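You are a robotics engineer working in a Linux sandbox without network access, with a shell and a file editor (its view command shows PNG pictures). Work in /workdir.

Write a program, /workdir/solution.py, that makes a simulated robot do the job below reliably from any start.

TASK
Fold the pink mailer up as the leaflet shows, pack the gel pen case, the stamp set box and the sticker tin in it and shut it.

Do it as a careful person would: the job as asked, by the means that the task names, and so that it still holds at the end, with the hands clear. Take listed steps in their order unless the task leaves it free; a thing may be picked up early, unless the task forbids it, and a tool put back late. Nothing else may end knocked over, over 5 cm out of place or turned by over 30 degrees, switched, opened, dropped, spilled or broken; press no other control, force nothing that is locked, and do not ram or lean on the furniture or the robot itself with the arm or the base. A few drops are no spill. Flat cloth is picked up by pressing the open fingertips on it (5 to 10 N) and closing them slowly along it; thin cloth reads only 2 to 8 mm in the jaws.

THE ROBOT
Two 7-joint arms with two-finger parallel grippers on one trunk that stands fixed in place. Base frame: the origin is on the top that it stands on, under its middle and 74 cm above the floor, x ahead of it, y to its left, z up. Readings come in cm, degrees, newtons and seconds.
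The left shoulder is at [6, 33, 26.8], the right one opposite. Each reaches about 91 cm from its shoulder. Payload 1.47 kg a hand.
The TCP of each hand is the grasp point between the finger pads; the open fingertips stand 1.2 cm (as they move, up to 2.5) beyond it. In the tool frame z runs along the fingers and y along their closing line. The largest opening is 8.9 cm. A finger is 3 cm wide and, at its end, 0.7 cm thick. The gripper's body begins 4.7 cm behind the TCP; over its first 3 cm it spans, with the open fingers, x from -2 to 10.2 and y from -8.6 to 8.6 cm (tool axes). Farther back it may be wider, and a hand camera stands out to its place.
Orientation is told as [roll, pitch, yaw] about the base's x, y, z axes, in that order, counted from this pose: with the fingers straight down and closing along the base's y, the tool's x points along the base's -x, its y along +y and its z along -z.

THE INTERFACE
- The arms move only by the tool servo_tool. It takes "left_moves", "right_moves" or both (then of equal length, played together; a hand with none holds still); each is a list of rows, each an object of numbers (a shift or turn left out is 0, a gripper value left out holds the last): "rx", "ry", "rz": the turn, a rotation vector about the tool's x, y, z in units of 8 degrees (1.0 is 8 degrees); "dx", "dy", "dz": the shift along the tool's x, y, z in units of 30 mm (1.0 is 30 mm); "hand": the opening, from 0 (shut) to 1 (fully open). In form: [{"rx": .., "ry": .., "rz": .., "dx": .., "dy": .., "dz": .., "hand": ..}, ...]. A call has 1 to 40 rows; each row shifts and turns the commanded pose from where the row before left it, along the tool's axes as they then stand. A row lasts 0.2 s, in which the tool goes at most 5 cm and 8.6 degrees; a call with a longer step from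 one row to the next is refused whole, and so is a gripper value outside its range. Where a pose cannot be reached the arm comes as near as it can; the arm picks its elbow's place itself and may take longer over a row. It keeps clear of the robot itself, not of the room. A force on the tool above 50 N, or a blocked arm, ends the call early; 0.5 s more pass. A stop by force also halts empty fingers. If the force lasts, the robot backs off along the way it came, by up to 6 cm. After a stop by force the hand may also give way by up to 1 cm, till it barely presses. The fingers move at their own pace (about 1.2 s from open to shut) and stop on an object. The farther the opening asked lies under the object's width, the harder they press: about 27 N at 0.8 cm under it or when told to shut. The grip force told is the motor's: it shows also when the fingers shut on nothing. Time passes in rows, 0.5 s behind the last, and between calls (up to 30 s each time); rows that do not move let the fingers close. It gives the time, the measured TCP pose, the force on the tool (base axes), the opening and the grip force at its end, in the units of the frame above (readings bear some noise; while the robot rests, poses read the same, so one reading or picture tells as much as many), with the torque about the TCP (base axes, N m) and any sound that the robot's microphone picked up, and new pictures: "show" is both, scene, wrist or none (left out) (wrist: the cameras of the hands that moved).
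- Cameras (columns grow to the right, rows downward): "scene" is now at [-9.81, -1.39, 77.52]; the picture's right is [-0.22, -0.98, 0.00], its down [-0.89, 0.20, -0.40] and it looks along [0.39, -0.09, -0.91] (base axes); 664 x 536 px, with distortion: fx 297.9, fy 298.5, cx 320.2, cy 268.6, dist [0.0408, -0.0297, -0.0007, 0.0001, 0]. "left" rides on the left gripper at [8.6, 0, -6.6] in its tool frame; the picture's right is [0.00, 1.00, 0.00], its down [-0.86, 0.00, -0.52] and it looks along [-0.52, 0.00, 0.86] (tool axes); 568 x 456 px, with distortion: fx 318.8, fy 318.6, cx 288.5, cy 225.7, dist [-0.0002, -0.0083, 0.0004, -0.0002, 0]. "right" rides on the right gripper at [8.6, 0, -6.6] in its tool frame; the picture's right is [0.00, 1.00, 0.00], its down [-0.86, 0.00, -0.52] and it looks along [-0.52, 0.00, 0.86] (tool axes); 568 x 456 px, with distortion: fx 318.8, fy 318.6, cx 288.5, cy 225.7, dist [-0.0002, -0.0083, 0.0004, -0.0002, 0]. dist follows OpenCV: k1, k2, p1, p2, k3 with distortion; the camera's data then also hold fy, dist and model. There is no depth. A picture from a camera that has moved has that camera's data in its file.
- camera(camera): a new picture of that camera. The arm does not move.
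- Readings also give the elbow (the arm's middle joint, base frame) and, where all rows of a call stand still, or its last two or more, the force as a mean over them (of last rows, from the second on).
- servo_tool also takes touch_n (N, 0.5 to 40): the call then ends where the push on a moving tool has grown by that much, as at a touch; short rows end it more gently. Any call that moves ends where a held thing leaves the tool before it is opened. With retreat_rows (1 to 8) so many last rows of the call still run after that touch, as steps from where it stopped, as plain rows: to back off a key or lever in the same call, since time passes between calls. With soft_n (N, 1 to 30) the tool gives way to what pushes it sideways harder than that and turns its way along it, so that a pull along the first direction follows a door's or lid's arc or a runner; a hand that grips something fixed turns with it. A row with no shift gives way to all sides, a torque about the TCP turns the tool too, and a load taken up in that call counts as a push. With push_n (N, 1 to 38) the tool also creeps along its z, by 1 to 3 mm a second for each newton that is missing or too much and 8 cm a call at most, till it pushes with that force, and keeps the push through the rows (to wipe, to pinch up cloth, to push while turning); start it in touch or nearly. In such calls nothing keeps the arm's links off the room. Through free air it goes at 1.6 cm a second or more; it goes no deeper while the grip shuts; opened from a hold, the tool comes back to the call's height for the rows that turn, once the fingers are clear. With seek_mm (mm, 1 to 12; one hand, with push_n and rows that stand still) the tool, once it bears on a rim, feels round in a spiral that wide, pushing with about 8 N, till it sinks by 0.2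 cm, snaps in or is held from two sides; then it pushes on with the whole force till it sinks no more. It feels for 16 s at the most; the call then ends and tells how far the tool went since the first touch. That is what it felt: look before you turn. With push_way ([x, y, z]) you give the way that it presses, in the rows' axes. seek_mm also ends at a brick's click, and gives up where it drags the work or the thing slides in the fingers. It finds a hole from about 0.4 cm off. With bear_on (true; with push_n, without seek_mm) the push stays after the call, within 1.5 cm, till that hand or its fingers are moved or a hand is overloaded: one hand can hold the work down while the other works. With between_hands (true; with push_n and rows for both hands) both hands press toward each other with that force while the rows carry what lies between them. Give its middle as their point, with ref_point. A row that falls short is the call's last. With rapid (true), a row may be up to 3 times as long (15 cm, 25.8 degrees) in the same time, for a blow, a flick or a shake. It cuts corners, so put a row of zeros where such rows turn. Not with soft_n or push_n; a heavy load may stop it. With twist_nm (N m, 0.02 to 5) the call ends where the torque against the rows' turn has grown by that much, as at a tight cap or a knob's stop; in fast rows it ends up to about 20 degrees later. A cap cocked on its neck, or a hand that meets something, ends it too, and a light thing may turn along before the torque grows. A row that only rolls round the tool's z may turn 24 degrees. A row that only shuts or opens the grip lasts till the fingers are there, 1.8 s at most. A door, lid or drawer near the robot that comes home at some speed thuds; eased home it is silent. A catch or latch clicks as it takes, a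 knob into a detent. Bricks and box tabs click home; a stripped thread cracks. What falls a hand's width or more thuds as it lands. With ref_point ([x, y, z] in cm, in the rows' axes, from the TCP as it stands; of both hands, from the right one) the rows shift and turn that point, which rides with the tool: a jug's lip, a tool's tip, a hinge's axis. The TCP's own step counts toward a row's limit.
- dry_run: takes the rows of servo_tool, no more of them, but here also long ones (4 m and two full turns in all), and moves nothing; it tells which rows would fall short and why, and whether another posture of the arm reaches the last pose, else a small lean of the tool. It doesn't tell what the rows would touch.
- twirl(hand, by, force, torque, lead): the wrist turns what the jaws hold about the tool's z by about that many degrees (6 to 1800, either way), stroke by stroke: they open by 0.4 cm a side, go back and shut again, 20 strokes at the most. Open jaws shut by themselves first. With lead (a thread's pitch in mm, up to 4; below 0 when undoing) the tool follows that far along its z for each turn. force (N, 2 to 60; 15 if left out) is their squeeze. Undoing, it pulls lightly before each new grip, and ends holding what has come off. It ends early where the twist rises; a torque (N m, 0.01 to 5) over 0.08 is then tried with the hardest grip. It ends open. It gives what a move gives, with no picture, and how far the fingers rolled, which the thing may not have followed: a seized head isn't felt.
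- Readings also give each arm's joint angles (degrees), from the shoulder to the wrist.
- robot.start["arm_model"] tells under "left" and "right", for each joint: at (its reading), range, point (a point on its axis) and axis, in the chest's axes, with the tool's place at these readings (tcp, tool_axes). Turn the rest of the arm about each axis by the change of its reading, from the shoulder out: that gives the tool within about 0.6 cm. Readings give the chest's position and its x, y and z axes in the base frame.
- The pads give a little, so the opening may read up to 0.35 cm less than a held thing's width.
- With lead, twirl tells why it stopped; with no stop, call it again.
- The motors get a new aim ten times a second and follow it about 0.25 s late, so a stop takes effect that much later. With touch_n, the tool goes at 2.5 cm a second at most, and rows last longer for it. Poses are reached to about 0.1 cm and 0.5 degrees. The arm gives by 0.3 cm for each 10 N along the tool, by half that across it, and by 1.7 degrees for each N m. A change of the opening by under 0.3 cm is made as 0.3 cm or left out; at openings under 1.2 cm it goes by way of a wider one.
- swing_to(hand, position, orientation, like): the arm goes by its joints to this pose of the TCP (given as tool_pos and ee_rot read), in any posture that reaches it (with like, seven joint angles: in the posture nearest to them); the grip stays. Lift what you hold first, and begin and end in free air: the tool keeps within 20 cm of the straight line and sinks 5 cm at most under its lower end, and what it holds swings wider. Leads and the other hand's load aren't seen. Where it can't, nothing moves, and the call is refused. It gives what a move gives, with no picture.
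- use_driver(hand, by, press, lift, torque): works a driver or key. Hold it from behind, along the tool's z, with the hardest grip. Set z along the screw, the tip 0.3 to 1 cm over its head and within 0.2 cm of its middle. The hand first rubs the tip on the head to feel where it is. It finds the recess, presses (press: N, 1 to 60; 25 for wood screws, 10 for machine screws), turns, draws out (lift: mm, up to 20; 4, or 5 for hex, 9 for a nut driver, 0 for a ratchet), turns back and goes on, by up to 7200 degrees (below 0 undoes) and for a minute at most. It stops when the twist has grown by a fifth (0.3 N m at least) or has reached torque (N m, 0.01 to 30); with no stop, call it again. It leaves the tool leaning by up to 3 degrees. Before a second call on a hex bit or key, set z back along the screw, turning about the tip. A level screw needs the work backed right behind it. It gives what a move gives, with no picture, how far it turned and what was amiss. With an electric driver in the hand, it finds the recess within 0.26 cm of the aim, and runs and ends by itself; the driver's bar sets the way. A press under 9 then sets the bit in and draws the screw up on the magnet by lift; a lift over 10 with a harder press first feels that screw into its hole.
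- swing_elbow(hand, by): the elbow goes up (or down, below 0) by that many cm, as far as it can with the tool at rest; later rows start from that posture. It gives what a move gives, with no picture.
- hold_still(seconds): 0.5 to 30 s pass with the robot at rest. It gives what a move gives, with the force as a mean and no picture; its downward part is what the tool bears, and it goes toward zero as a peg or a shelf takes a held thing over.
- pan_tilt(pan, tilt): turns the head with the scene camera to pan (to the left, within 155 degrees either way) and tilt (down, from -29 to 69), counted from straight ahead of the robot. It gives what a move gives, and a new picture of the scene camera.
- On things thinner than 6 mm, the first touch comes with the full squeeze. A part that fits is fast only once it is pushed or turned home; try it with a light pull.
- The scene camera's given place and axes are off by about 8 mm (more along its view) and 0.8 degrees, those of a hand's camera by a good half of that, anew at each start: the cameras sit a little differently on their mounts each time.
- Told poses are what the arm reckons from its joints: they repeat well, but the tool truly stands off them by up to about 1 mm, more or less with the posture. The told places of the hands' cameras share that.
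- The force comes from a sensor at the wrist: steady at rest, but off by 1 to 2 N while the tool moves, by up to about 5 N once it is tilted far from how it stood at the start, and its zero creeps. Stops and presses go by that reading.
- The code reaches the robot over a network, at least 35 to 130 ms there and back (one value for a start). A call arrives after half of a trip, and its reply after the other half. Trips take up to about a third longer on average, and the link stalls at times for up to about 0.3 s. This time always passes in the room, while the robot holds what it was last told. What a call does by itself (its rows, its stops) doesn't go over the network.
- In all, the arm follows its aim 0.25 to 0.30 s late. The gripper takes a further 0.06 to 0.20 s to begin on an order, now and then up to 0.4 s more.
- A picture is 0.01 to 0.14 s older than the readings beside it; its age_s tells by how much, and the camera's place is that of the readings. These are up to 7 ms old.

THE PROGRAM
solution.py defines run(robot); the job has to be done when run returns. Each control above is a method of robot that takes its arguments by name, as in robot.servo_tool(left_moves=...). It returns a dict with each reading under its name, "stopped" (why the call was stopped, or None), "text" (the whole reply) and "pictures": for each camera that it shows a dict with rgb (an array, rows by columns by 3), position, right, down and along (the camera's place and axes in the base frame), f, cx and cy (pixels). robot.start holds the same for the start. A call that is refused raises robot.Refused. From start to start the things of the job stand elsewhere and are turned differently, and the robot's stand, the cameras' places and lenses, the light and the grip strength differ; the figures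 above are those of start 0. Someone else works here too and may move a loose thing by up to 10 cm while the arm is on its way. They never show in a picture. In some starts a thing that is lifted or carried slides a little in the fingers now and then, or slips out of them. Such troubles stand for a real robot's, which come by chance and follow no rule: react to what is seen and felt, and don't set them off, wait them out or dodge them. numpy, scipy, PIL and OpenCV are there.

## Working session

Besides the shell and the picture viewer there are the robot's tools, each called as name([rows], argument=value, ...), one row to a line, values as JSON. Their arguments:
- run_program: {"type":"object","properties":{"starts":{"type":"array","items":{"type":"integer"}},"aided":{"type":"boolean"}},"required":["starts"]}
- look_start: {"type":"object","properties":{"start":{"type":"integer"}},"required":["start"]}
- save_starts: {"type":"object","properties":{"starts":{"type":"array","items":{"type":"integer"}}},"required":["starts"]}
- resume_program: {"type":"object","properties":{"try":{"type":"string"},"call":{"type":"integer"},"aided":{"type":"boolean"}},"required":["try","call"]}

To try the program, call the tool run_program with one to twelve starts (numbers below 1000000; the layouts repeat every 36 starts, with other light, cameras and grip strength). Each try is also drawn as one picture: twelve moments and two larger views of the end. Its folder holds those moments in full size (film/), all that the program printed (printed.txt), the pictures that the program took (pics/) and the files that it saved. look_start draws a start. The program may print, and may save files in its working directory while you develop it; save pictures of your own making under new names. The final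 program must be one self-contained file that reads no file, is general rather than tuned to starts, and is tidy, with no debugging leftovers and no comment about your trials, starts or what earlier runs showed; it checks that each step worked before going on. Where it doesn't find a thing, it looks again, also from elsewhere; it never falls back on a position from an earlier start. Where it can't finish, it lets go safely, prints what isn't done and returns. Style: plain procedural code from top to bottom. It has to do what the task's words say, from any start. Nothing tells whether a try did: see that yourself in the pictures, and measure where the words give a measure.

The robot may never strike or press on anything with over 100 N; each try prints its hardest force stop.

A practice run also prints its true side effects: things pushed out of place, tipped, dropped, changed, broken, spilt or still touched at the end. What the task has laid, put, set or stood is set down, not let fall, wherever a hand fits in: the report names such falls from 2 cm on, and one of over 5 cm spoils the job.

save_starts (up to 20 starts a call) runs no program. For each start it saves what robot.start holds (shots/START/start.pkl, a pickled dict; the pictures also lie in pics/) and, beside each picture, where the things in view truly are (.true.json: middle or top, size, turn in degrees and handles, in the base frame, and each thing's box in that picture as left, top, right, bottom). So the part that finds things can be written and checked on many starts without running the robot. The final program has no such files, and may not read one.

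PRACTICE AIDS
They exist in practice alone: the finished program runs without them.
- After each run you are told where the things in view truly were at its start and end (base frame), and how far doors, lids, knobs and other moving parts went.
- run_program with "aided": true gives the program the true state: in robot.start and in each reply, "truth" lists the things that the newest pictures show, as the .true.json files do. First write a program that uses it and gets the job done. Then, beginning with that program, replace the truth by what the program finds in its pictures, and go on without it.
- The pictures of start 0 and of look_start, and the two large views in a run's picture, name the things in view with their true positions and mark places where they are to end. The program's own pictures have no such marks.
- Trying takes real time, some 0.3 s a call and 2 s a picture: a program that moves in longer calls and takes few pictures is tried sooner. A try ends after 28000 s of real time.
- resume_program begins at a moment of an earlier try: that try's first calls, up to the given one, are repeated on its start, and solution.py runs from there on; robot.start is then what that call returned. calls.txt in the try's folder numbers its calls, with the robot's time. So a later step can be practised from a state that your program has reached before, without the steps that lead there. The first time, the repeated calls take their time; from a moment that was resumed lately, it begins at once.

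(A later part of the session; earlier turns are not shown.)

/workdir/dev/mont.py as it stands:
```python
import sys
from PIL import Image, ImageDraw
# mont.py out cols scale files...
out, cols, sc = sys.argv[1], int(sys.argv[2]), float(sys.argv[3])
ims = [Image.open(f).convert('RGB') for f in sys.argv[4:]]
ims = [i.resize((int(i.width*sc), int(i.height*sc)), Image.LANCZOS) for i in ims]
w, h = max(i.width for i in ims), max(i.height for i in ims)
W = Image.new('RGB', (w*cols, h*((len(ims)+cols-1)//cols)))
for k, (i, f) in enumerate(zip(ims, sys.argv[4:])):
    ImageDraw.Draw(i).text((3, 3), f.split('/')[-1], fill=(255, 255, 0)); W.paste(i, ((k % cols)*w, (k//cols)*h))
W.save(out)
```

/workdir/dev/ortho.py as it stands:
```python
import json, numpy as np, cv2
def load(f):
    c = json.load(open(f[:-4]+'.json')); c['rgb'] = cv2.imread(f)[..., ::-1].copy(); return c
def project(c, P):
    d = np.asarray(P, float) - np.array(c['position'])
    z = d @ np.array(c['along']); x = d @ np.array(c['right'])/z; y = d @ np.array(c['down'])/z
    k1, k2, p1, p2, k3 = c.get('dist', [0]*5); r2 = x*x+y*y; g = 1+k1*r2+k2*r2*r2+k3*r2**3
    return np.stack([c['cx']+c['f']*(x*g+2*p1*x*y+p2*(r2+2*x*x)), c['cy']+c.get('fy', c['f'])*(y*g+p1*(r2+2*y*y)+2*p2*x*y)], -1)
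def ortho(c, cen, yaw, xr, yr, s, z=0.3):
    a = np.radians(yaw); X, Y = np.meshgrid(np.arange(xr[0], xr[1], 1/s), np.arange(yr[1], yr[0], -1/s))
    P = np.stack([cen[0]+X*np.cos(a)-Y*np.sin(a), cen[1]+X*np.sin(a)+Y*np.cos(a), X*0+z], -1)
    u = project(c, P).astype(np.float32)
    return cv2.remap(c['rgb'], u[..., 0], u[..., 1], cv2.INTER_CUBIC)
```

View /workdir/v/a.png

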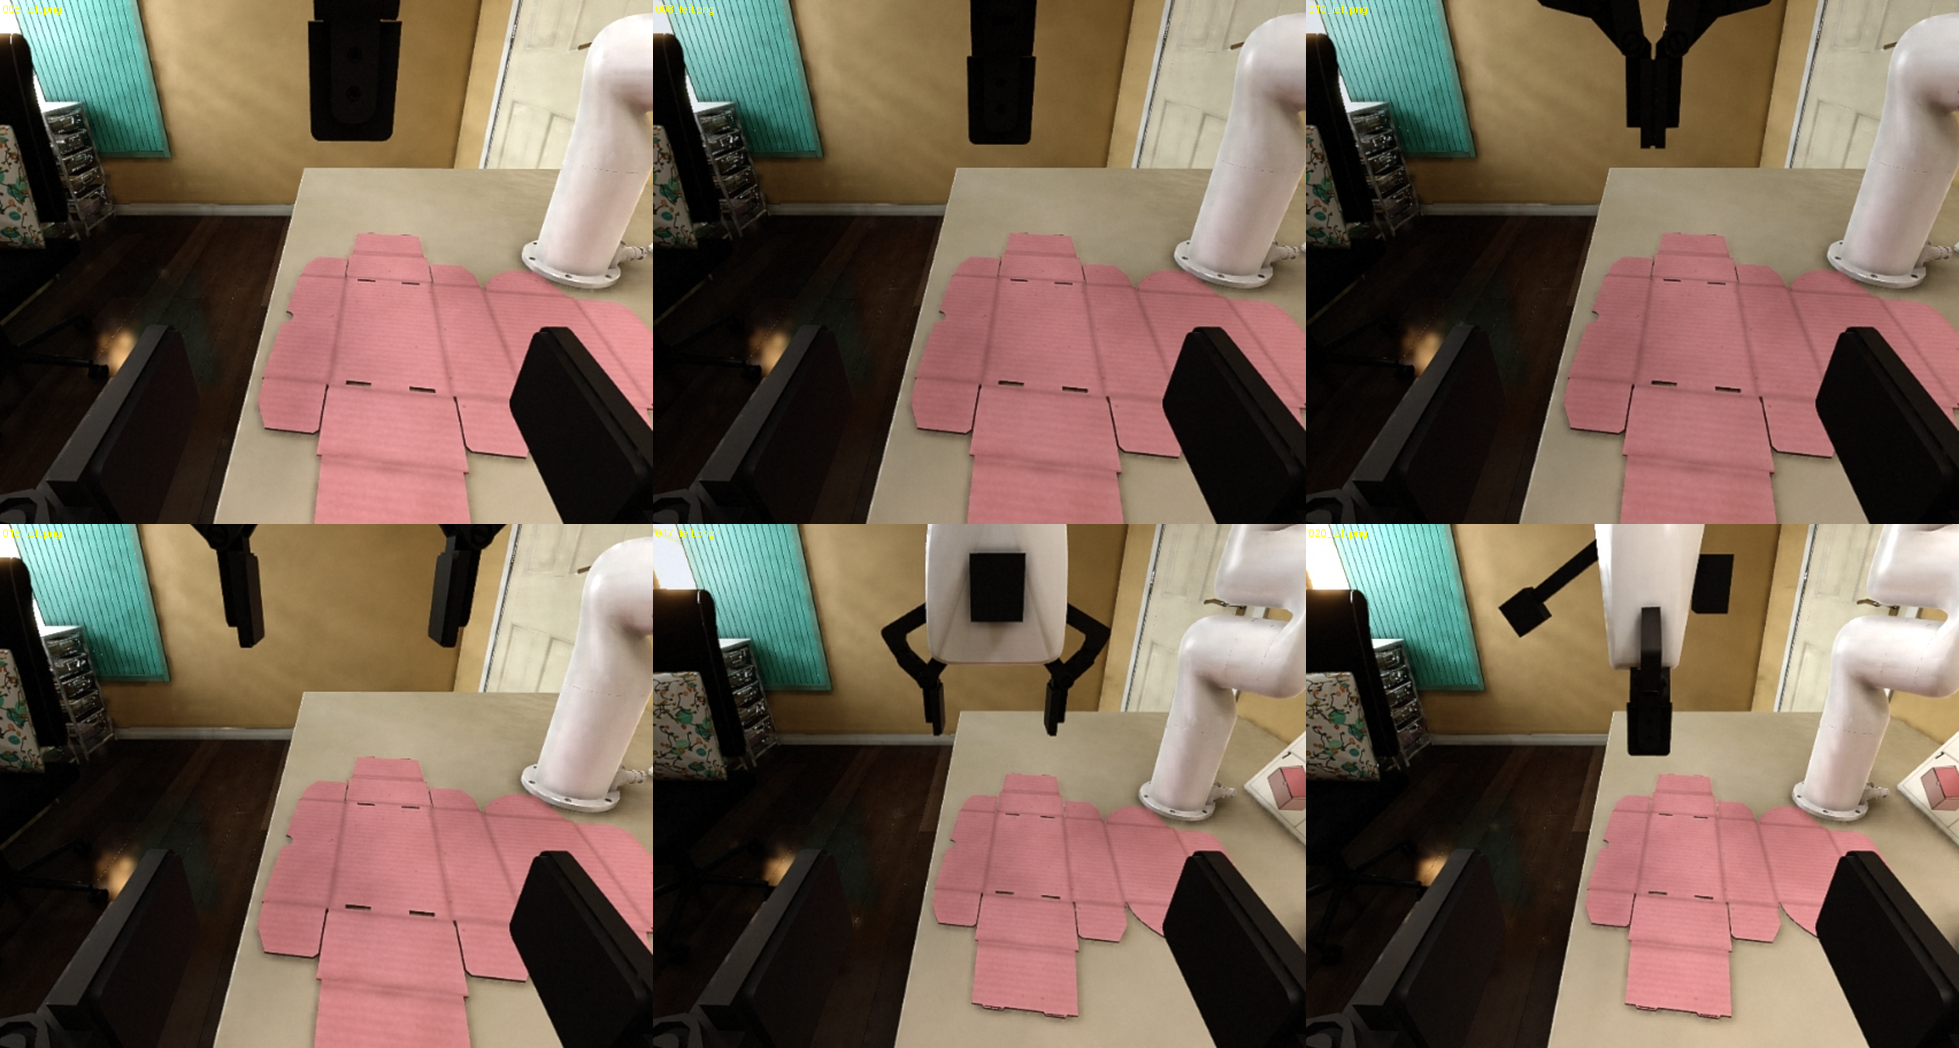

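```bash
cd /workdir; ls; ls dev; cat dev/lib0.py; cat dev/mk.py
```

```text
dev
pics
runs
shots
solution.py
start0
v
e1.py
e2.py
e3.py
e4.py
e5.py
e6.py
e7.py
e8.py
keys.pkl
lib0.py
log.txt
maps.py
mk.py
mont.py
ortho.py
import numpy as np, cv2, json
from scipy.spatial.transform import Rotation as Rot
R0 = np.diag([-1.0, 1.0, -1.0])
S = {}
def rpy(r): return Rot.from_euler('xyz', r, degrees=True).as_matrix() @ R0
def to_rpy(R): return Rot.from_matrix(R @ R0.T).as_euler('xyz', degrees=True)
def pose(h):
    r = S['r']; return np.array(r[h+'_tool_pos'], float), rpy(r[h+'_ee_rot'])
def rows_to(p0, Ra, p1, Rb, step=4.0, turn=8.0, hand=None):
    rv = Rot.from_matrix(Ra.T @ Rb).as_rotvec()
    n = int(max(1, np.ceil(np.linalg.norm(p1-p0)/step), np.ceil(np.degrees(np.linalg.norm(rv))/turn)))
    out = []; R = Ra
    for i in range(n):
        d = R.T @ (p1-p0)/n/3.0; w = np.degrees(rv)/n/8
        row = dict(dx=d[0], dy=d[1], dz=d[2], rx=w[0], ry=w[1], rz=w[2])
        if hand is not None: row['hand'] = hand
        out.append({k: float(v) for k, v in row.items()}); R = R @ Rot.from_rotvec(rv/n).as_matrix()
    return out
def go(h, p, R=None, hand=None, step=4.0, turn=8.0, **kw):
    p0, Ra = pose(h)
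    rows = rows_to(p0, Ra, np.array(p, float), Ra if R is None else R, step, turn, hand)
    for i in range(0, len(rows), 40):
        S['r'] = S['robot'].servo_tool(**{h+'_moves': rows[i:i+40]}, **kw)
        if S['r']['stopped']: break
    r = S['r']
    print(h, 'want', np.round(p, 2), 'at', r[h+'_tool_pos'], r[h+'_ee_rot'], 'F', r[h+'_wrist_force'], 'w', r[h+'_gripper_width'], r['stopped'], r[h+'_joint angles'])
    return r
def frame(z, x):
    z = np.array(z, float); z /= np.linalg.norm(z); x = np.array(x, float); x = x - z*(x@z); x /= np.linalg.norm(x)
    return np.column_stack([x, np.cross(z, x), z])
CAM_P = np.array([8.6, 0, -6.6])
CAM_R = np.column_stack([[0, 1, 0], [-0.857, 0, -0.516], [-0.516, 0, 0.857]])
def cam_pose(eye, target, down):
    a = np.array(target, float) - eye; a /= np.linalg.norm(a)
    d = np.array(down, float); d = d - a*(d@a); d /= np.linalg.norm(d)
    Rc = np.column_stack([np.cross(d, a), d, a])
    R = Rot.from_matrix(Rc @ CAM_R.T).as_matrix()
    return np.array(eye, float) - R @ CAM_P, R
def swing(h, p, R, **kw):
    try:
        S['r'] = S['robot'].swing_to(hand=h, position=[float(x) for x in p], orientation=[float(x) for x in to_rpy(R)], **kw)
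    except S['robot'].Refused as e:
        print('refused', e); return False
    r = S['r']
    print(h, 'swing', np.round(p, 2), 'at', r[h+'_tool_pos'], r[h+'_ee_rot'], r['stopped'], r[h+'_joint angles'])
    return True
def still(h, n=2, hand=None, **kw):
    row = {'dx': 0.0} if hand is None else {'hand': float(hand)}
    S['r'] = S['robot'].servo_tool(**{h+'_moves': [row]*n}, **kw); return S['r']
def rep(tag=''):
    r = S['r']
    print(tag, 't', r['time'], *[f"| {h[0]} {r[h+'_tool_pos']} {r[h+'_ee_rot']} F{r[h+'_wrist_force']} w{r[h+'_gripper_width']}" for h in ('left', 'right')], r['stopped'])
SHORT = {'front wall': 'F', 'back wall': 'B', 'lid': 'lid', 'tuck flap': 'tuck'}
def truth(tag=''):
    T = {t['name']: t for t in S['r'].get('truth', [])}
    m = T.get('pink mailer')
    a = {n[12:].replace('left ', 'L').replace('right ', 'R').replace(' wall', '').replace('wall ', '').replace('front ear', 'fe').replace('back ear', 'be').replace('lid wing', 'wing'): t['now'] for n, t in T.items() if 'now' in t}
    print('   T', tag, m and (m['centre'], m['yaw'], m['tilt']), ' '.join(f'{k}={v:.0f}' for k, v in sorted(a.items())))
    return T
import builtins
_log = open('log.txt', 'w')
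def print(*a, **k):
    builtins.print(*a, **k, file=_log, flush=True)
def skew(a): return np.array([[0, -a[2], a[1]], [a[2], 0, -a[0]], [-a[1], a[0], 0]])
ARM = {}
def load_arms(start):
    for h in ('left', 'right'):
        m = start['arm_model'][h]; ax = np.array(m['axis']); ax /= np.linalg.norm(ax, axis=1)[:, None]
        K = np.array([skew(a) for a in ax]); c = np.array([0, 0, 26.8])
        u, _, vt = np.linalg.svd(np.array(m['tool_axes']).T)
        ARM[h] = dict(at=np.array(m['at']), lim=np.array(m['range']), pt=np.array(m['point'])+c, ax=ax, K=K, K2=K@K, tcp=np.array(m['tcp'])+c, R=u@vt)
def fk(h, q):
    A = ARM[h]; t = np.radians(q-A['at'])
    E = np.eye(3)+np.sin(t)[:, None, None]*A['K']+(1-np.cos(t))[:, None, None]*A['K2']
    R = np.eye(3); p = np.zeros(3); pts = np.empty((7, 3)); axs = np.empty((7, 3))
    for i in range(7):
        pts[i] = R@A['pt'][i]+p; axs[i] = R@A['ax'][i]
        R = R@E[i]; p = pts[i]-R@A['pt'][i]
    return R@A['tcp']+p, R@A['R'], pts, axs
def rotvec(R):
    w = np.array([R[2, 1]-R[1, 2], R[0, 2]-R[2, 0], R[1, 0]-R[0, 1]])/2; s = np.linalg.norm(w); c = (np.trace(R)-1)/2
    if s < 1e-6: return w if c > 0 else Rot.from_matrix(R).as_rotvec()
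    return w/s*np.arctan2(s, c)
def ik(h, p, R, q0, iters=60, pull=0.0):
    A = ARM[h]; q = np.array(q0, float); lo, hi = A['lim'][:, 0]+3, A['lim'][:, 1]-3
    for it in range(iters):
        pc, Rc, pts, axs = fk(h, q)
        e = np.r_[p-pc, 25*rotvec(R@Rc.T)]; n = np.linalg.norm(e)
        if n < 0.03 and (pull == 0 or it > iters-15): return q
        J = np.vstack([np.cross(axs, pc-pts).T, 25*axs.T])
        Ji = J.T@np.linalg.inv(J@J.T+2.0*np.eye(6))
        dq = Ji@(e*min(1, 12/max(n, 1e-9)))
        if pull and it < iters-15:
            x = (2*q-lo-hi)/(hi-lo); g = -x**5*pull; g[2] -= 0.05*np.radians(q[2]); g[4] -= 0.02*np.radians(q[4])
            dq += g-Ji@(J@g)
        q = np.clip(q+np.degrees(dq), lo, hi)
    return None
def best_q(h, p, R):
    az = np.degrees(np.arctan2(p[1]-ARM[h]['pt'][0][1], p[0]-6))*np.sign(ARM[h]['ax'][0][2]); best = None
    for j5, j6 in [(0, 70), (70, 70), (-70, 70), (0, -20), (140, 70), (-140, 70)]:
        for j7 in (-110, 0, 110):
            q = ik(h, p, R, [az, 10, 0, 100, j5, j6, j7], pull=0.3)
            if q is None: continue
            lim = ARM[h]['lim']; x = (2*q-lim[:, 0]-lim[:, 1])/(lim[:, 1]-lim[:, 0])
            c = np.sum(x**6)+0.3*np.radians(q[2])**2+0.05*np.radians(q[4])**2
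            if best is None or c < best[0]: best = (c, q)
    return None if best is None else best[1]
def reach(h, p, R):
    q = best_q(h, np.array(p, float), R)
    if q is None: print('no ik', h, p); return False
    print('q', np.round(q))
    return swing(h, p, R, like=[float(x) for x in q])
def begin(robot):
    S['robot'] = robot; S['r'] = robot.start
    if 'arm_model' in robot.start: load_arms(robot.start)
Z = np.array([0, 0, 1.0]); CMD = {}
def sync(h): CMD[h] = pose(h)
def cmd(h):
    if h not in CMD: sync(h)
    return CMD[h]
_swing = swing
def swing(h, p, R, **kw):
    ok = _swing(h, p, R, **kw)
    if ok: CMD[h] = (np.array(p, float), R)
    return ok
def mkrows(h, way, step, turn):
    p, R = cmd(h); rows = []; ps = []
    for w in way:
        p1, R1 = np.array(w[0], float), (R if w[1] is None else w[1])
        rr = rows_to(p, R, p1, R1, step, turn, w[2] if len(w) > 2 else None); rows += rr; p, R = p1, R1
    return rows, (p, R)
def path(h, way, step=3.0, turn=8.0, **kw):
    rows, end = mkrows(h, way, step, turn)
    for i in range(0, len(rows), 40):
        S['r'] = r = S['robot'].servo_tool(**{h+'_moves': rows[i:i+40]}, **kw)
        if r['stopped'] or 'out of reach' in r['text']:
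            print('  !', [l for l in r['text'].split('\n') if 'stopped' in l or 'out of reach' in l][0][:110]); sync(h); return False
    CMD[h] = end; return True
def go(h, p, R=None, hand=None, **kw): return path(h, [(p, R, hand)], **kw)
def tipz(w): 
    s = np.clip((w/2-0.9)/5.5, -1, 1); return 5.91+np.sqrt(5.5**2-(w/2-0.9)**2)+6.09-15.0
def tip(h, t, R, off=(0, 0), w=0.0):
    return np.array(t, float)-R@np.array([off[0], off[1], tipz(w)])
def mframe(T=None):
    T = T or {t['name']: t for t in S['r']['truth']}
    m = T['pink mailer']; a = np.radians(m['yaw']-90)
    if 'pink mailer inside' in T:
        d = np.array(m['centre'][:2])-T['pink mailer inside']['top'][:2]
        if d[0]*np.cos(a)+d[1]*np.sin(a) < 0: a += np.pi
    U = np.array([np.cos(a), np.sin(a), 0]); V = np.array([-np.sin(a), np.cos(a), 0]); C = np.r_[m['centre'][:2], 0]
    return (lambda u, v, z: C+u*U+v*V+z*Z), U, V
def hold(h, t, R, depth=0.45):
    p = tip(h, t, R)
    go(h, p+Z*1.5, R, hand=0); still(h, 1, hand=0); go(h, p-Z*depth, R, step=0.5)
def F(h): return np.array(S['r'][h+'_wrist_force'])
def look(c='scene'): S['r'] = S['robot'].camera(camera=c)

AM0 = {'left': {'at': [28.54, -0.39, 4.26, 113.45, 0.03, 66.97, -147.25], 'range': [[-175.0, 175.0], [-116.0, 118.0], [-175.0, 175.0], [-3.0, 181.0], [-175.0, 175.0], [-95.0, 178.0], [-175.0, 175.0]], 'point': [[6.0, 33.0, 0.0], [6.0, 33.0, 0.0], [5.82, 33.1, 29.3], [10.24, 30.25, 29.34], [39.28, 11.54, 23.06], [39.28, 11.54, 23.06], [45.66, 7.42, 13.35]], 'axis': [[0.0, 0.0, -1.0], [0.4778, 0.8785, 0.0], [0.006, -0.0033, -1.0], [0.5418, 0.8405, 0.0005], [-0.7735, 0.4983, 0.3917], [0.5416, 0.8407, 0.0], [0.0005, -0.0003, 1.0]], 'slides': [False, False, False, False, False, False, False], 'tcp': [45.65, 7.43, -1.63], 'tool_axes': [[-1.0, 0.0008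, 0.0005], [0.0008, 1.0, 0.0002], [-0.0005, 0.0003, -1.0]]}, 'right': {'at': [83.06, -34.81, -74.51, 118.07, -34.63, 75.37, -158.36], 'range': [[-175.0, 175.0], [-116.0, 118.0], [-175.0, 175.0], [-3.0, 181.0], [-175.0, 175.0], [-95.0, 178.0], [-175.0, 175.0]], 'point': [[6.0, -33.0, 0.0], [6.0, -33.0, 0.0], [3.98, -49.6, 24.06], [9.14, -49.07, 24.86], [43.08, -40.38, 22.41], [43.08, -40.38, 22.41], [50.15, -37.58, 12.71]], 'axis': [[0.0, 0.0, 1.0], [-0.9927, 0.1208, 0.0], [-0.069, -0.5666, 0.8211], [-0.1696, 0.8177, 0.5501], [0.8999, 0.356, -0.2519], [-0.3679, 0.9299, 0.0], [0.0007, 0.0003, -1.0]], 'slides': [False, False, False, False, False, False, False], 'tcp': [50.16, -37.58, -2.27], 'tool_axes': [[-1.0, 0.0009, -0.0007], [0.0009, 1.0, 0.0003], [0.0007, 0.0003, -1.0]]}}
def begin(robot):
    S['robot'] = robot; S['r'] = robot.start
    load_arms(robot.start if 'arm_model' in robot.start else {'arm_model': AM0})
def fixed_frame(c, yaw):
    a = np.radians(yaw); U = np.array([np.cos(a), np.sin(a), 0]); V = np.array([-np.sin(a), np.cos(a), 0]); C = np.r_[c, 0]
    return (lambda u, v, z: C+u*U+v*V+z*Z), U, V
def rp(h, M, U, V, tag=''):
    p, R = pose(h); t = p+R[:, 2]*tipz(S['r'][h+'_gripper_width'])-M(0, 0, 0); f = F(h)
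    print(tag, f'tip {t@U:.2f} {t@V:.2f} {t[2]:.2f}  F {f@U:.1f} {f@V:.1f} {f[2]:.1f}', 'other', S['r'][('left' if h == 'right' else 'right')+'_wrist_force'], *[l for l in S['r']['text'].split('\n') if 'sound' in l or 'hear' in l])
def ang(n):
    return next((t['now'] for t in S['r']['truth'] if t['name'] == 'pink mailer '+n), None)
def cen():
    return next(((t['centre'], t['yaw'], t['tilt']) for t in S['r']['truth'] if t['name'] == 'pink mailer'), None)
def rot(a, deg): return Rot.from_rotvec(np.radians(deg)*np.array(a, float)).as_matrix()
# mk.py files... : joins the files into solution.py, with a table that tells the saved starts apart (experiments only)
import sys, glob, pickle, os, numpy as np
cache = pickle.load(open('keys.pkl', 'rb')) if os.path.exists('keys.pkl') else {}
for d in glob.glob('../shots/*'):
    n = int(d.split('/')[-1])
    if n not in cache:
        im = pickle.load(open(d+'/start.pkl', 'rb'))['pictures']['scene']['rgb']
        cache[n] = [round(float(x), 2) for x in np.r_[im[:268].mean((0, 1)), im[268:].mean((0, 1))]]
pickle.dump(cache, open('keys.pkl', 'wb'))
src = ''.join(open(f).read() for f in sys.argv[1:])
src += '''
KEYS = %r
def which(robot):
    im = robot.start['pictures']['scene']['rgb']; k = np.r_[im[:268].mean((0, 1)), im[268:].mean((0, 1))]
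    return min(KEYS, key=lambda n: np.abs(k-KEYS[n]).sum())
''' % cache
open('../solution.py', 'w').write(src)
```

```bash
cd /workdir; cat dev/e7.py; cat dev/e8.py; cat shots/1/pics/000_scene.true.json | head -150
```

```text
def ang(n):
    return next((t['now'] for t in S['r']['truth'] if t['name'] == 'pink mailer '+n), None)
def cen():
    return next(((t['centre'][:2], t['yaw']) for t in S['r']['truth'] if t['name'] == 'pink mailer'), None)
def crease(robot):
    M, U, V = mframe()
    RL = frame(-Z-0.5*V, V); RR = frame(-Z-0.8*U, -V)
    T = lambda u, z: tip('right', M(u, -4.5, z), RR)
    reach('left', tip('left', M(-3.5, 4, 6), RL), RL); still('left', 1, hand=0)
    reach('right', T(21, 9), RR); still('right', 1, hand=0); look()
    path('left', [(tip('left', M(-3.5, 4, 0.65), RL), RL), (tip('left', M(3.5, 4, 0.65), RL), RL)], step=1.2); rp('left', M, U, V); truth()
    for i in range(3):
        x = cen()[0][0]
        if x > 40.3: break
        go('left', cmd('left')[0]+U*(41-x), step=1); rp('left', M, U, V); truth()
    go('left', cmd('left')[0]+Z*2)
    M, U, V = mframe()
    path('left', [(tip('left', M(-3.5, 4, 2), RL), RL), (tip('left', M(-3.5, 4, 0.5), RL), RL)], step=1.5)
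    path('right', [(T(15.5, 4), RR), (T(14, -1.8), RR), (T(11, -1.8), RR)], step=1.5); rp('right', M, U, V); look(); truth()
    def at(a, r=5.0):
        t = np.radians(a); n = np.array([np.sin(t), -np.cos(t)])
        e = np.array([5.75, 0.15])+r*np.array([np.cos(t), np.sin(t)])+n*0.7
        return T(*e)
    last = -12
    for a in [10, 30, 60, 90, 110, 130]:
        path('right', [(at(x), RR) for x in np.linspace(last, a, int((a-last)/12)+2)]); rp('right', M, U, V, f'{a} front={ang("front wall")}')
        last = max(-12, a-60) if a > 30 else -12
        path('right', [(at(x), RR) for x in np.linspace(a, last, 5)]); rp('right', M, U, V, f'   back to {last} front={ang("front wall")}')
    look(); truth()
    S['r'] = robot.hold_still(seconds=5); truth()
def friction(robot):
    M, U, V = mframe()
    reach('right', tip('right', M(0, 0, 6), frame(-Z, U)), frame(-Z, U)); look()
    for name, R, w, off in [('open', frame(-Z, U), 8.9, (0, 0)), ('shut', frame(-Z, U), 0, (0, 0)), ('padedge', frame(-Z-0.5*V, U), 8.9, (0, -4.45))]:
        for depth in (0.2, 0.6):
            M, U, V = mframe(); o = (0, 0) if off[1] == 0 else (0, 4.45*np.sign(-R[2, 1]))
            T = lambda u, z: tip('right', M(u, 0, z), R, off=o, w=w)
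            go('right', T(0, 2), R, hand=w/8.9); still('right', 1, hand=w/8.9)
            go('right', T(0, 0.3-depth), step=1); c0 = cen(); rp('right', M, U, V, name)
            go('right', T(2 if depth < 0.3 else -2, 0.3-depth), step=0.5); rp('right', M, U, V, f'  {c0} -> {cen()}')
            go('right', cmd('right')[0]+Z*2)
def shape(robot):
    M, U, V = mframe()
    R = frame(-Z, U); c = np.array([36, -4, 10.0])
    reach('right', tip('right', c, R), R)
    RL = frame([0, -1, -0.1], [0, 0, 1])
    eye = c+[0, 16, 8]; reach('left', eye-RL@CAM_P, RL); look('left')
    still('right', 1, hand=0.3); look('left')
    go('right', tip('right', c, R), frame(-Z, -V)); look('left')
    still('right', 1, hand=0); look('left')
    go('left', cmd('left')[0]+[0, 12, 12]); look('left')
    go('right', tip('right', c, R), R); look('left')
    go('right', tip('right', c, R), frame(-Z, -V), hand=1); still('right', 1, hand=1); look('left')
def lift(robot):
    M, U, V = mframe()
    RL = frame(-Z-0.5*V, V); RR = frame(-Z, -V)
    reach('left', tip('left', M(-0.5, 3, 6), RL), RL)
    reach('right', tip('right', M(13.6, -5, 8), RR), RR); still('right', 1, hand=0); look()
    go('left', tip('left', M(-0.5, 3, 1.0-1.1), RL, w=8.9), RL, step=1.5)
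    for push in (0.3, 0.55):
        T = lambda u, z: tip('right', M(u, -4.5, z), RR)
        path('right', [(T(13.6, 2), RR), (T(13.6, -0.1), RR)], step=1.5)
        go('right', T(13.06-push, -0.1), step=0.3); rp('right', M, U, V, 'pushed')
        r0 = 13.06-push-6.45
        for a in [2, 5, 10, 20, 30]:
            t = np.radians(a); go('right', T(6.45+r0*np.cos(t), -0.1+r0*np.sin(t)), step=0.3); rp('right', M, U, V, f'{a} front={ang("front wall")} {cen()}')
        if ang('front wall') > 10: break
def run(robot):
    begin(robot); k = which(robot); print('start', k)
    {1: crease, 37: friction, 73: shape, 109: lift}[k](robot)
def onehand(robot, squeeze, press, lead):
    M, U, V = mframe(); h = 'right'; v = -3.5
    def P(uA, zA, phi, w, wc=None):
        d = np.cos(np.radians(phi))*U+np.sin(np.radians(phi))*Z; R = frame(np.cross(V, d), V)
        return M(uA, v, zA)+d*(w/2+0.35)-R[:, 2]*tipz(w), R, (w if wc is None else wc)/8.88
    def st(tag):
        p, R = pose(h); w = S['r'][h+'_gripper_width']; d = R[:, 1]*np.sign(R[:, 1]@U); c = p+R[:, 2]*tipz(w)-M(0, 0, 0)
        A = c-d*(w/2+0.35); B = c+d*(w/2+0.35); f = F(h)
        print(tag, f'A {A@U:.2f} {A[2]:.2f} B {B@U:.2f} {B[2]:.2f} w {w} g {S["r"][h+"_gripper_force"]} F {f@U:.1f} {f@V:.1f} {f[2]:.1f} Tv {np.array(S["r"][h+"_ft_torque"])@V:.2f} front {ang("front wall")} {cen()}')
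    w = 8.5; uA = 12.4-w-0.35
    p, R, _ = P(uA+0.7, 7, -4, w); reach(h, p, R); look()
    path(h, [P(uA+0.7, 2, -4, w), P(uA+0.7, 2, -4, w)]); 
    path(h, [P(uA+0.7, 1, -4, w), P(uA+0.7, 0.5, -4, w)], step=0.5); st('down')
    path(h, [P(uA-0.2, 0.5, -4, w)], step=0.3); st('slid'); uA -= 0.2
    dz = press/33+0.05; dphi = press*0.047*1.7
    path(h, [P(uA, 0.3-dz, -2+dphi-lead, w)], step=0.3); st('pressed')
    path(h, [P(uA, 0.3-dz, -2+dphi-lead, w, w-squeeze)]); still(h, 2); st('squeezed')
    a = 5.75-uA
    for th in [4, 8, 16, 24, 32, 40, 50, 60]:
        t = np.radians(th); e = np.array([a+6.65*np.cos(t), 6.65*np.sin(t)-0.3]); ww = np.linalg.norm(e)-0.35; phi = np.degrees(np.arctan2(e[1], e[0]))
        path(h, [P(uA, 0.3-dz*(1-0.4*np.sin(np.radians(phi))**2)+0.2*np.sin(np.radians(phi)), phi+dphi*np.cos(t)-lead, ww, ww-squeeze)], turn=4); st(th)
    go(h, cmd(h)[0]+Z*3+U*1.5, hand=1); still(h, 2); st('released'); look(); truth()
def shape(robot):
    R = frame(-Z, [1, 0, 0]); c = np.array([40, -6, 24.0])
    RL = frame([0, -1, 0], [0, 0, 1])
    go('left', [42, 14, 30], rpy([0, 0, 0]))
    p, R2 = cam_pose(c+[0, 20, 8], c+[0, 0, 6], [0, 0, -1])
    reach('right', tip('right', c, R), R)
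    go('left', c+[0, 14, -3], RL); look('left')
    still('right', 1, hand=0); look('left')
    R = frame(-Z, [0, -1, 0])
    go('right', tip('right', c, R), R); look('left')
    still('right', 1, hand=0.4); look('left')
    still('right', 1, hand=1); look('left')
    go('left', c+[0, 24, 6], RL); look('left')
    R = frame(-Z, [1, 0, 0])
    go('right', tip('right', c, R), R); look('left')
def run(robot):
    begin(robot); k = which(robot); print('start', k)
    if k == 73: return shape(robot)
    onehand(robot, *{1: (0.45, 25, 0.5), 37: (0.7, 30, 0.5), 109: (0.35, 18, 1.0)}[k])
{"time_s": 0.0, "things": [{"name": "pink mailer", "centre": [34.3, -18.9, 0.2], "size": [19.1, 11.5, 0.3], "yaw": 84.0, "tilt": 0, "foot_top_z": [0.0, 0.3], "box": [354, 236, 432, 280]}, {"name": "gel pen case", "centre": [21.3, 22.8, 1.4], "size": [13.5, 4.0, 1.6], "yaw": 74.0, "tilt": 0, "foot_top_z": [0.6, 2.2], "box": [192, 291, 254, 322]}, {"name": "pink mailer inside", "top": [33.9, -18.9, 0.3], "size": [14.7, 8.8], "yaw": 84.0}, {"name": "stamp set box", "centre": [29.5, 20.4, 1.5], "size": [9.5, 4.8, 1.7], "yaw": 74.0, "tilt": 0, "foot_top_z": [0.6, 2.3], "box": [214, 261, 258, 289]}, {"name": "sticker tin", "centre": [37.6, 18.1, 1.4], "size": [7.0, 4.5, 1.6], "yaw": 74.0, "tilt": 0, "foot_top_z": [0.6, 2.2], "box": [232, 235, 264, 258]}, {"name": "pink mailer front wall", "centre": [43.3, -19.9, 0.2], "moves": "turns", "axis": [-0.11, -0.99, 0.0], "pivot": [40.0, -19.5, 0.2], "now": 0.0, "shut_open": [90.0, 0.0], "box": [356, 215, 427, 241]}, {"name": "order board", "centre": [29.5, 20.4, 0.3], "size": [16.0, 26.0, 0.6], "yaw": 74.0, "tilt": 0, "foot_top_z": [0.0, 0.6], "box": [185, 228, 283, 335]}, {"name": "pink mailer right front ear", "centre": [44.5, -8.2, 0.2], "handles": [[44.4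, -6.2, 0.2]], "moves": "turns", "axis": [0.99, -0.11, 0.0], "pivot": [44.5, -10.7, 0.2], "now": -0.0, "shut_open": [90.0, 0.0], "box": [337, 215, 358, 235]}, {"name": "pink mailer left front ear", "centre": [41.9, -31.6, 0.2], "handles": [[41.3, -33.6, 0.2]], "moves": "turns", "axis": [-0.99, 0.11, 0.0], "pivot": [42.4, -29.1, 0.2], "now": -0.0, "shut_open": [90.0, 0.0], "box": [426, 220, 448, 242]}, {"name": "pink mailer right inner wall", "centre": [36.6, 1.2, 0.2], "handles": [[36.9, 3.7, 0.2]], "moves": "turns", "axis": [0.99, -0.11, 0.0], "pivot": [36.2, -2.0, 0.2], "now": 0.0, "shut_open": [90.0, 0.0], "box": [298, 233, 328, 271]}, {"name": "pink mailer right outer wall", "centre": [35.8, -6.0, 0.2], "moves": "turns", "axis": [0.99, -0.11, 0.0], "pivot": [35.4, -9.4, 0.2], "now": -0.0, "shut_open": [90.0, 0.0], "box": [327, 233, 356, 274]}, {"name": "pink mailer left outer wall", "centre": [32.8, -31.8, 0.2], "moves": "turns", "axis": [-0.99, 0.11, 0.0], "pivot": [33.2, -28.4, 0.2], "now": -0.0, "shut_open": [90.0, 0.0], "box": [429, 241, 460, 283]}, {"name": "pink mailer right wall top", "centre": [36.2, -2.4, 0.2], "moves": "turns", "axis": [0.99, -0.11, 0.0], "pivot": [36.1, -2.7, 0.2], "now": 0.0, "shut_open": [90.0, 0.0], "box": [324, 234, 330, 271]}, {"name": "pink mailer back wall", "centre": [25.2, -17.9, 0.2], "moves": "turns", "axis": [0.11, 0.99, 0.0], "pivot": [28.6, -18.3, 0.2], "now": -0.0, "shut_open": [90.0, 0.0], "box": [354, 274, 432, 306]}, {"name": "pink mailer left wall top", "centre": [32.4, -35.4, 0.2], "moves": "turns", "axis": [-0.99, 0.11, 0.0], "pivot": [32.5, -35.1, 0.2], "now": 0.0, "shut_open": [90.0, 0.0], "box": [455, 243, 461, 282]}, {"name": "pink mailer right back ear", "centre": [26.7, -6.2, 0.2], "handles": [[27.3, -4.2, 0.2]],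 "moves": "turns", "axis": [0.99, -0.11, 0.0], "pivot": [26.2, -8.7, 0.2], "now": 0.0, "shut_open": [90.0, 0.0], "box": [333, 274, 355, 298]}]}
```

View /workdir/shots/1/pics/000_scene.png

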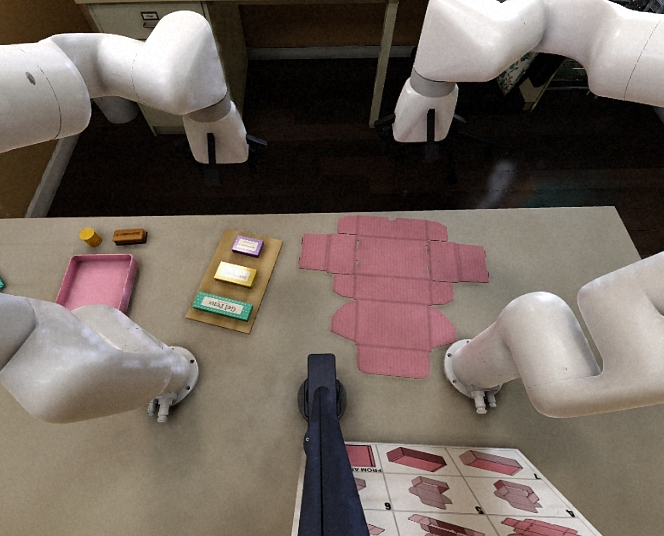

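```bash
cd /workdir/dev; cat maps.py | head -40; python3 maps.py 3 7 16 17 19 29 6 14 11 2>&1 | tail -3; ls ../runs/014_start73/pics ../v
```

```text
from ortho import *
import pickle
tiles=[]
import sys
for i in map(int,sys.argv[1:]):
    c=load(f'../shots/{i}/pics/000_scene.png'); s=3.3
    im=ortho(c,[0,0],0,(-25,95),(-95,75),s,z=0)
    T={}
    for k in ['scene','left','right']:
        for t in json.load(open(f'../shots/{i}/pics/000_{k}.true.json'))['things']: T[t['name']]=t
    px=lambda p:(int((p[0]+25)*s),int((75-p[1])*s))
    m=T['pink mailer'];a=np.radians(m['yaw']-90);R=np.array([[np.cos(a),-np.sin(a)],[np.sin(a),np.cos(a)]])
    half=[(12.4,9.3),(10.7,14.6),(5.9,14.6),(5.3,23.5),(-5.3,23.5),(-5.9,14.6),(-21.2,14.25),(-23.6,8),(-29.7,8)]
    P=np.array(half+[(u,-v) for u,v in half[::-1]])@R.T+m['centre'][:2]
    cv2.polylines(im,[np.array([px(p) for p in P])],True,(255,0,0),1)
    for y,col in ((33,(0,255,0)),(-33,(0,128,255))):
        cv2.circle(im,px((6,y)),int(6.3*s),col,1); cv2.circle(im,px((6,y)),int(72*s),col,1)
    im=np.ascontiguousarray(np.rot90(im)); cv2.putText(im,str(i),(5,20),0,0.7,(255,255,0),2); tiles.append(im)
while len(tiles)%3: tiles.append(tiles[0]*0)
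cv2.imwrite('../v/a.png',np.vstack([np.hstack(tiles[k:k+3]) for k in range(0,len(tiles),3)])[...,::-1])
../runs/014_start73/pics:
000_left.json
000_left.png
000_right.json
000_right.png
000_scene.json
000_scene.png
005_left.json
005_left.png
008_left.json
008_left.png
010_left.json
010_left.png
012_left.json
012_left.png
015_left.json
015_left.png
017_left.json
017_left.png
020_left.json
020_left.png

../v:
a.png
b.png
```

View /workdir/v/a.png

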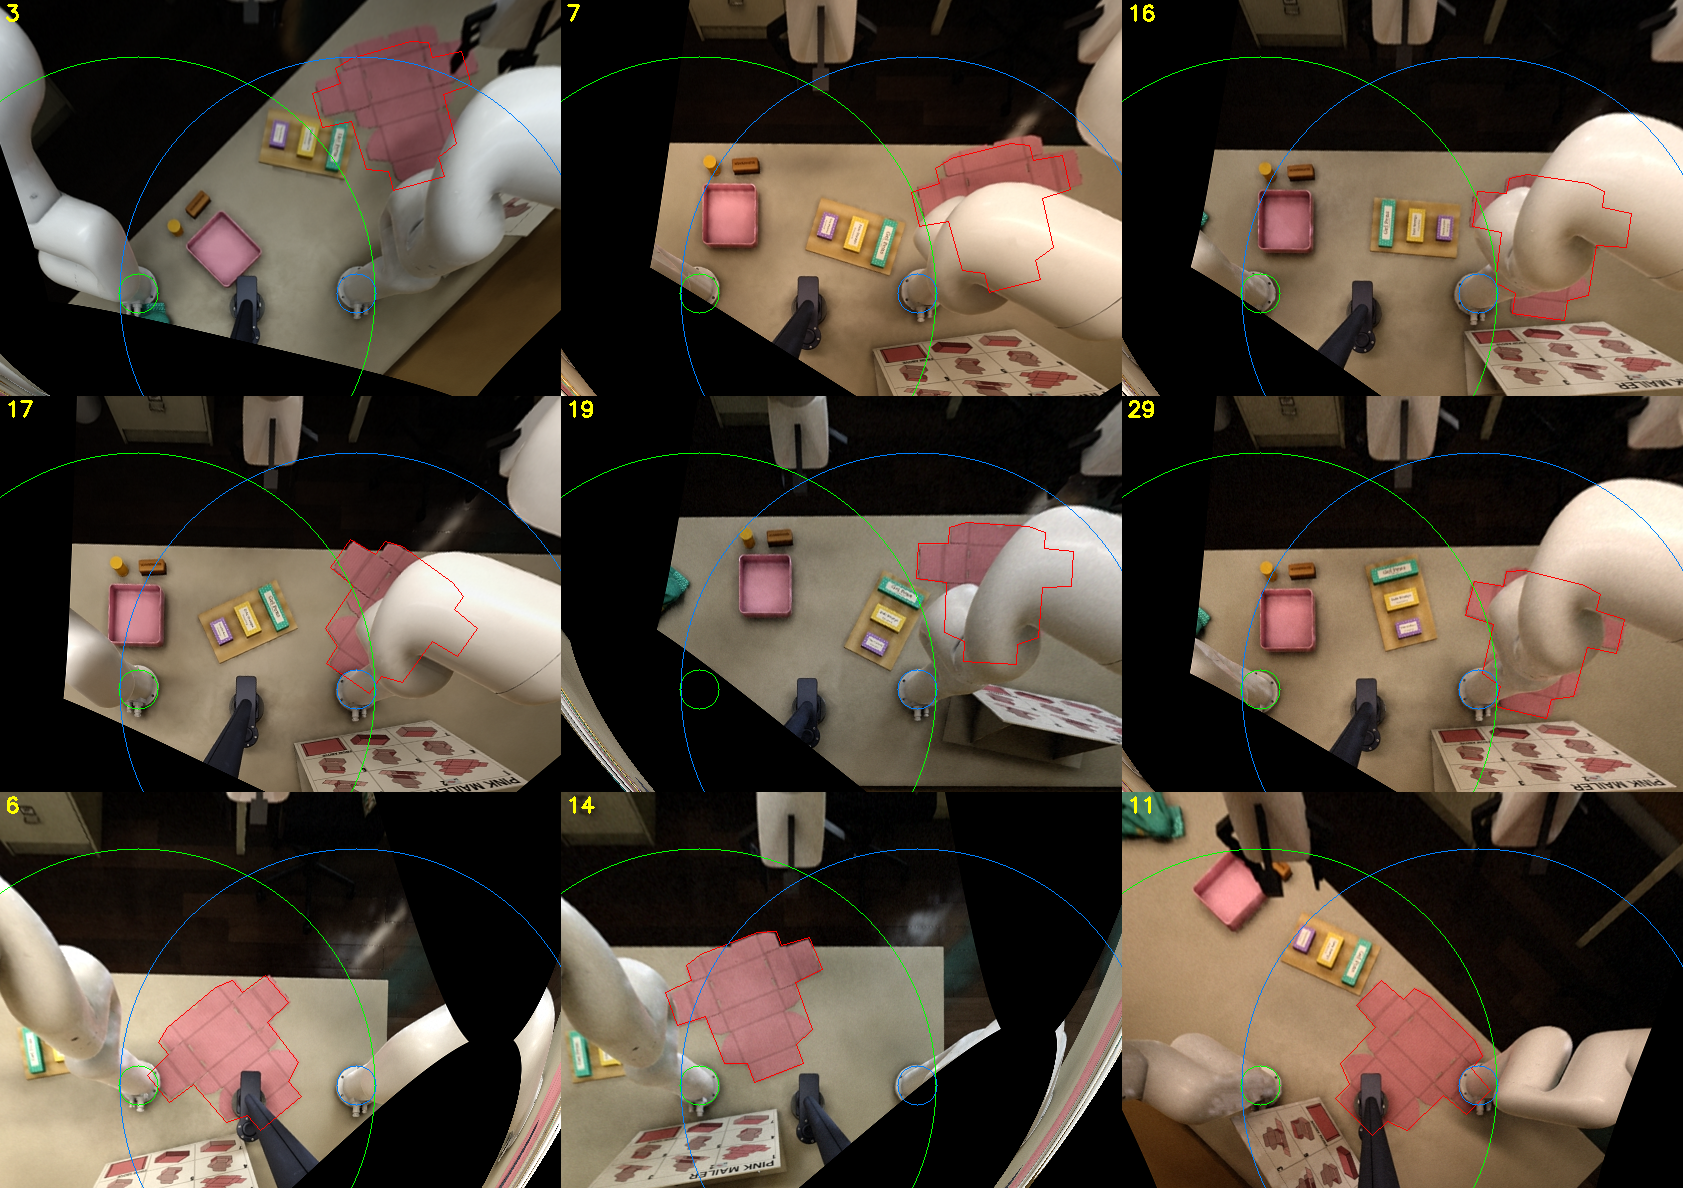

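```bash
cd /workdir/dev; python3 mont.py ../v/b.png 4 0.8 ../runs/014_start73/pics/0{05,08,10,12,15,17,20}_left.png ../runs/014_start73/pics/000_right.png
```

```text
(no output)
```

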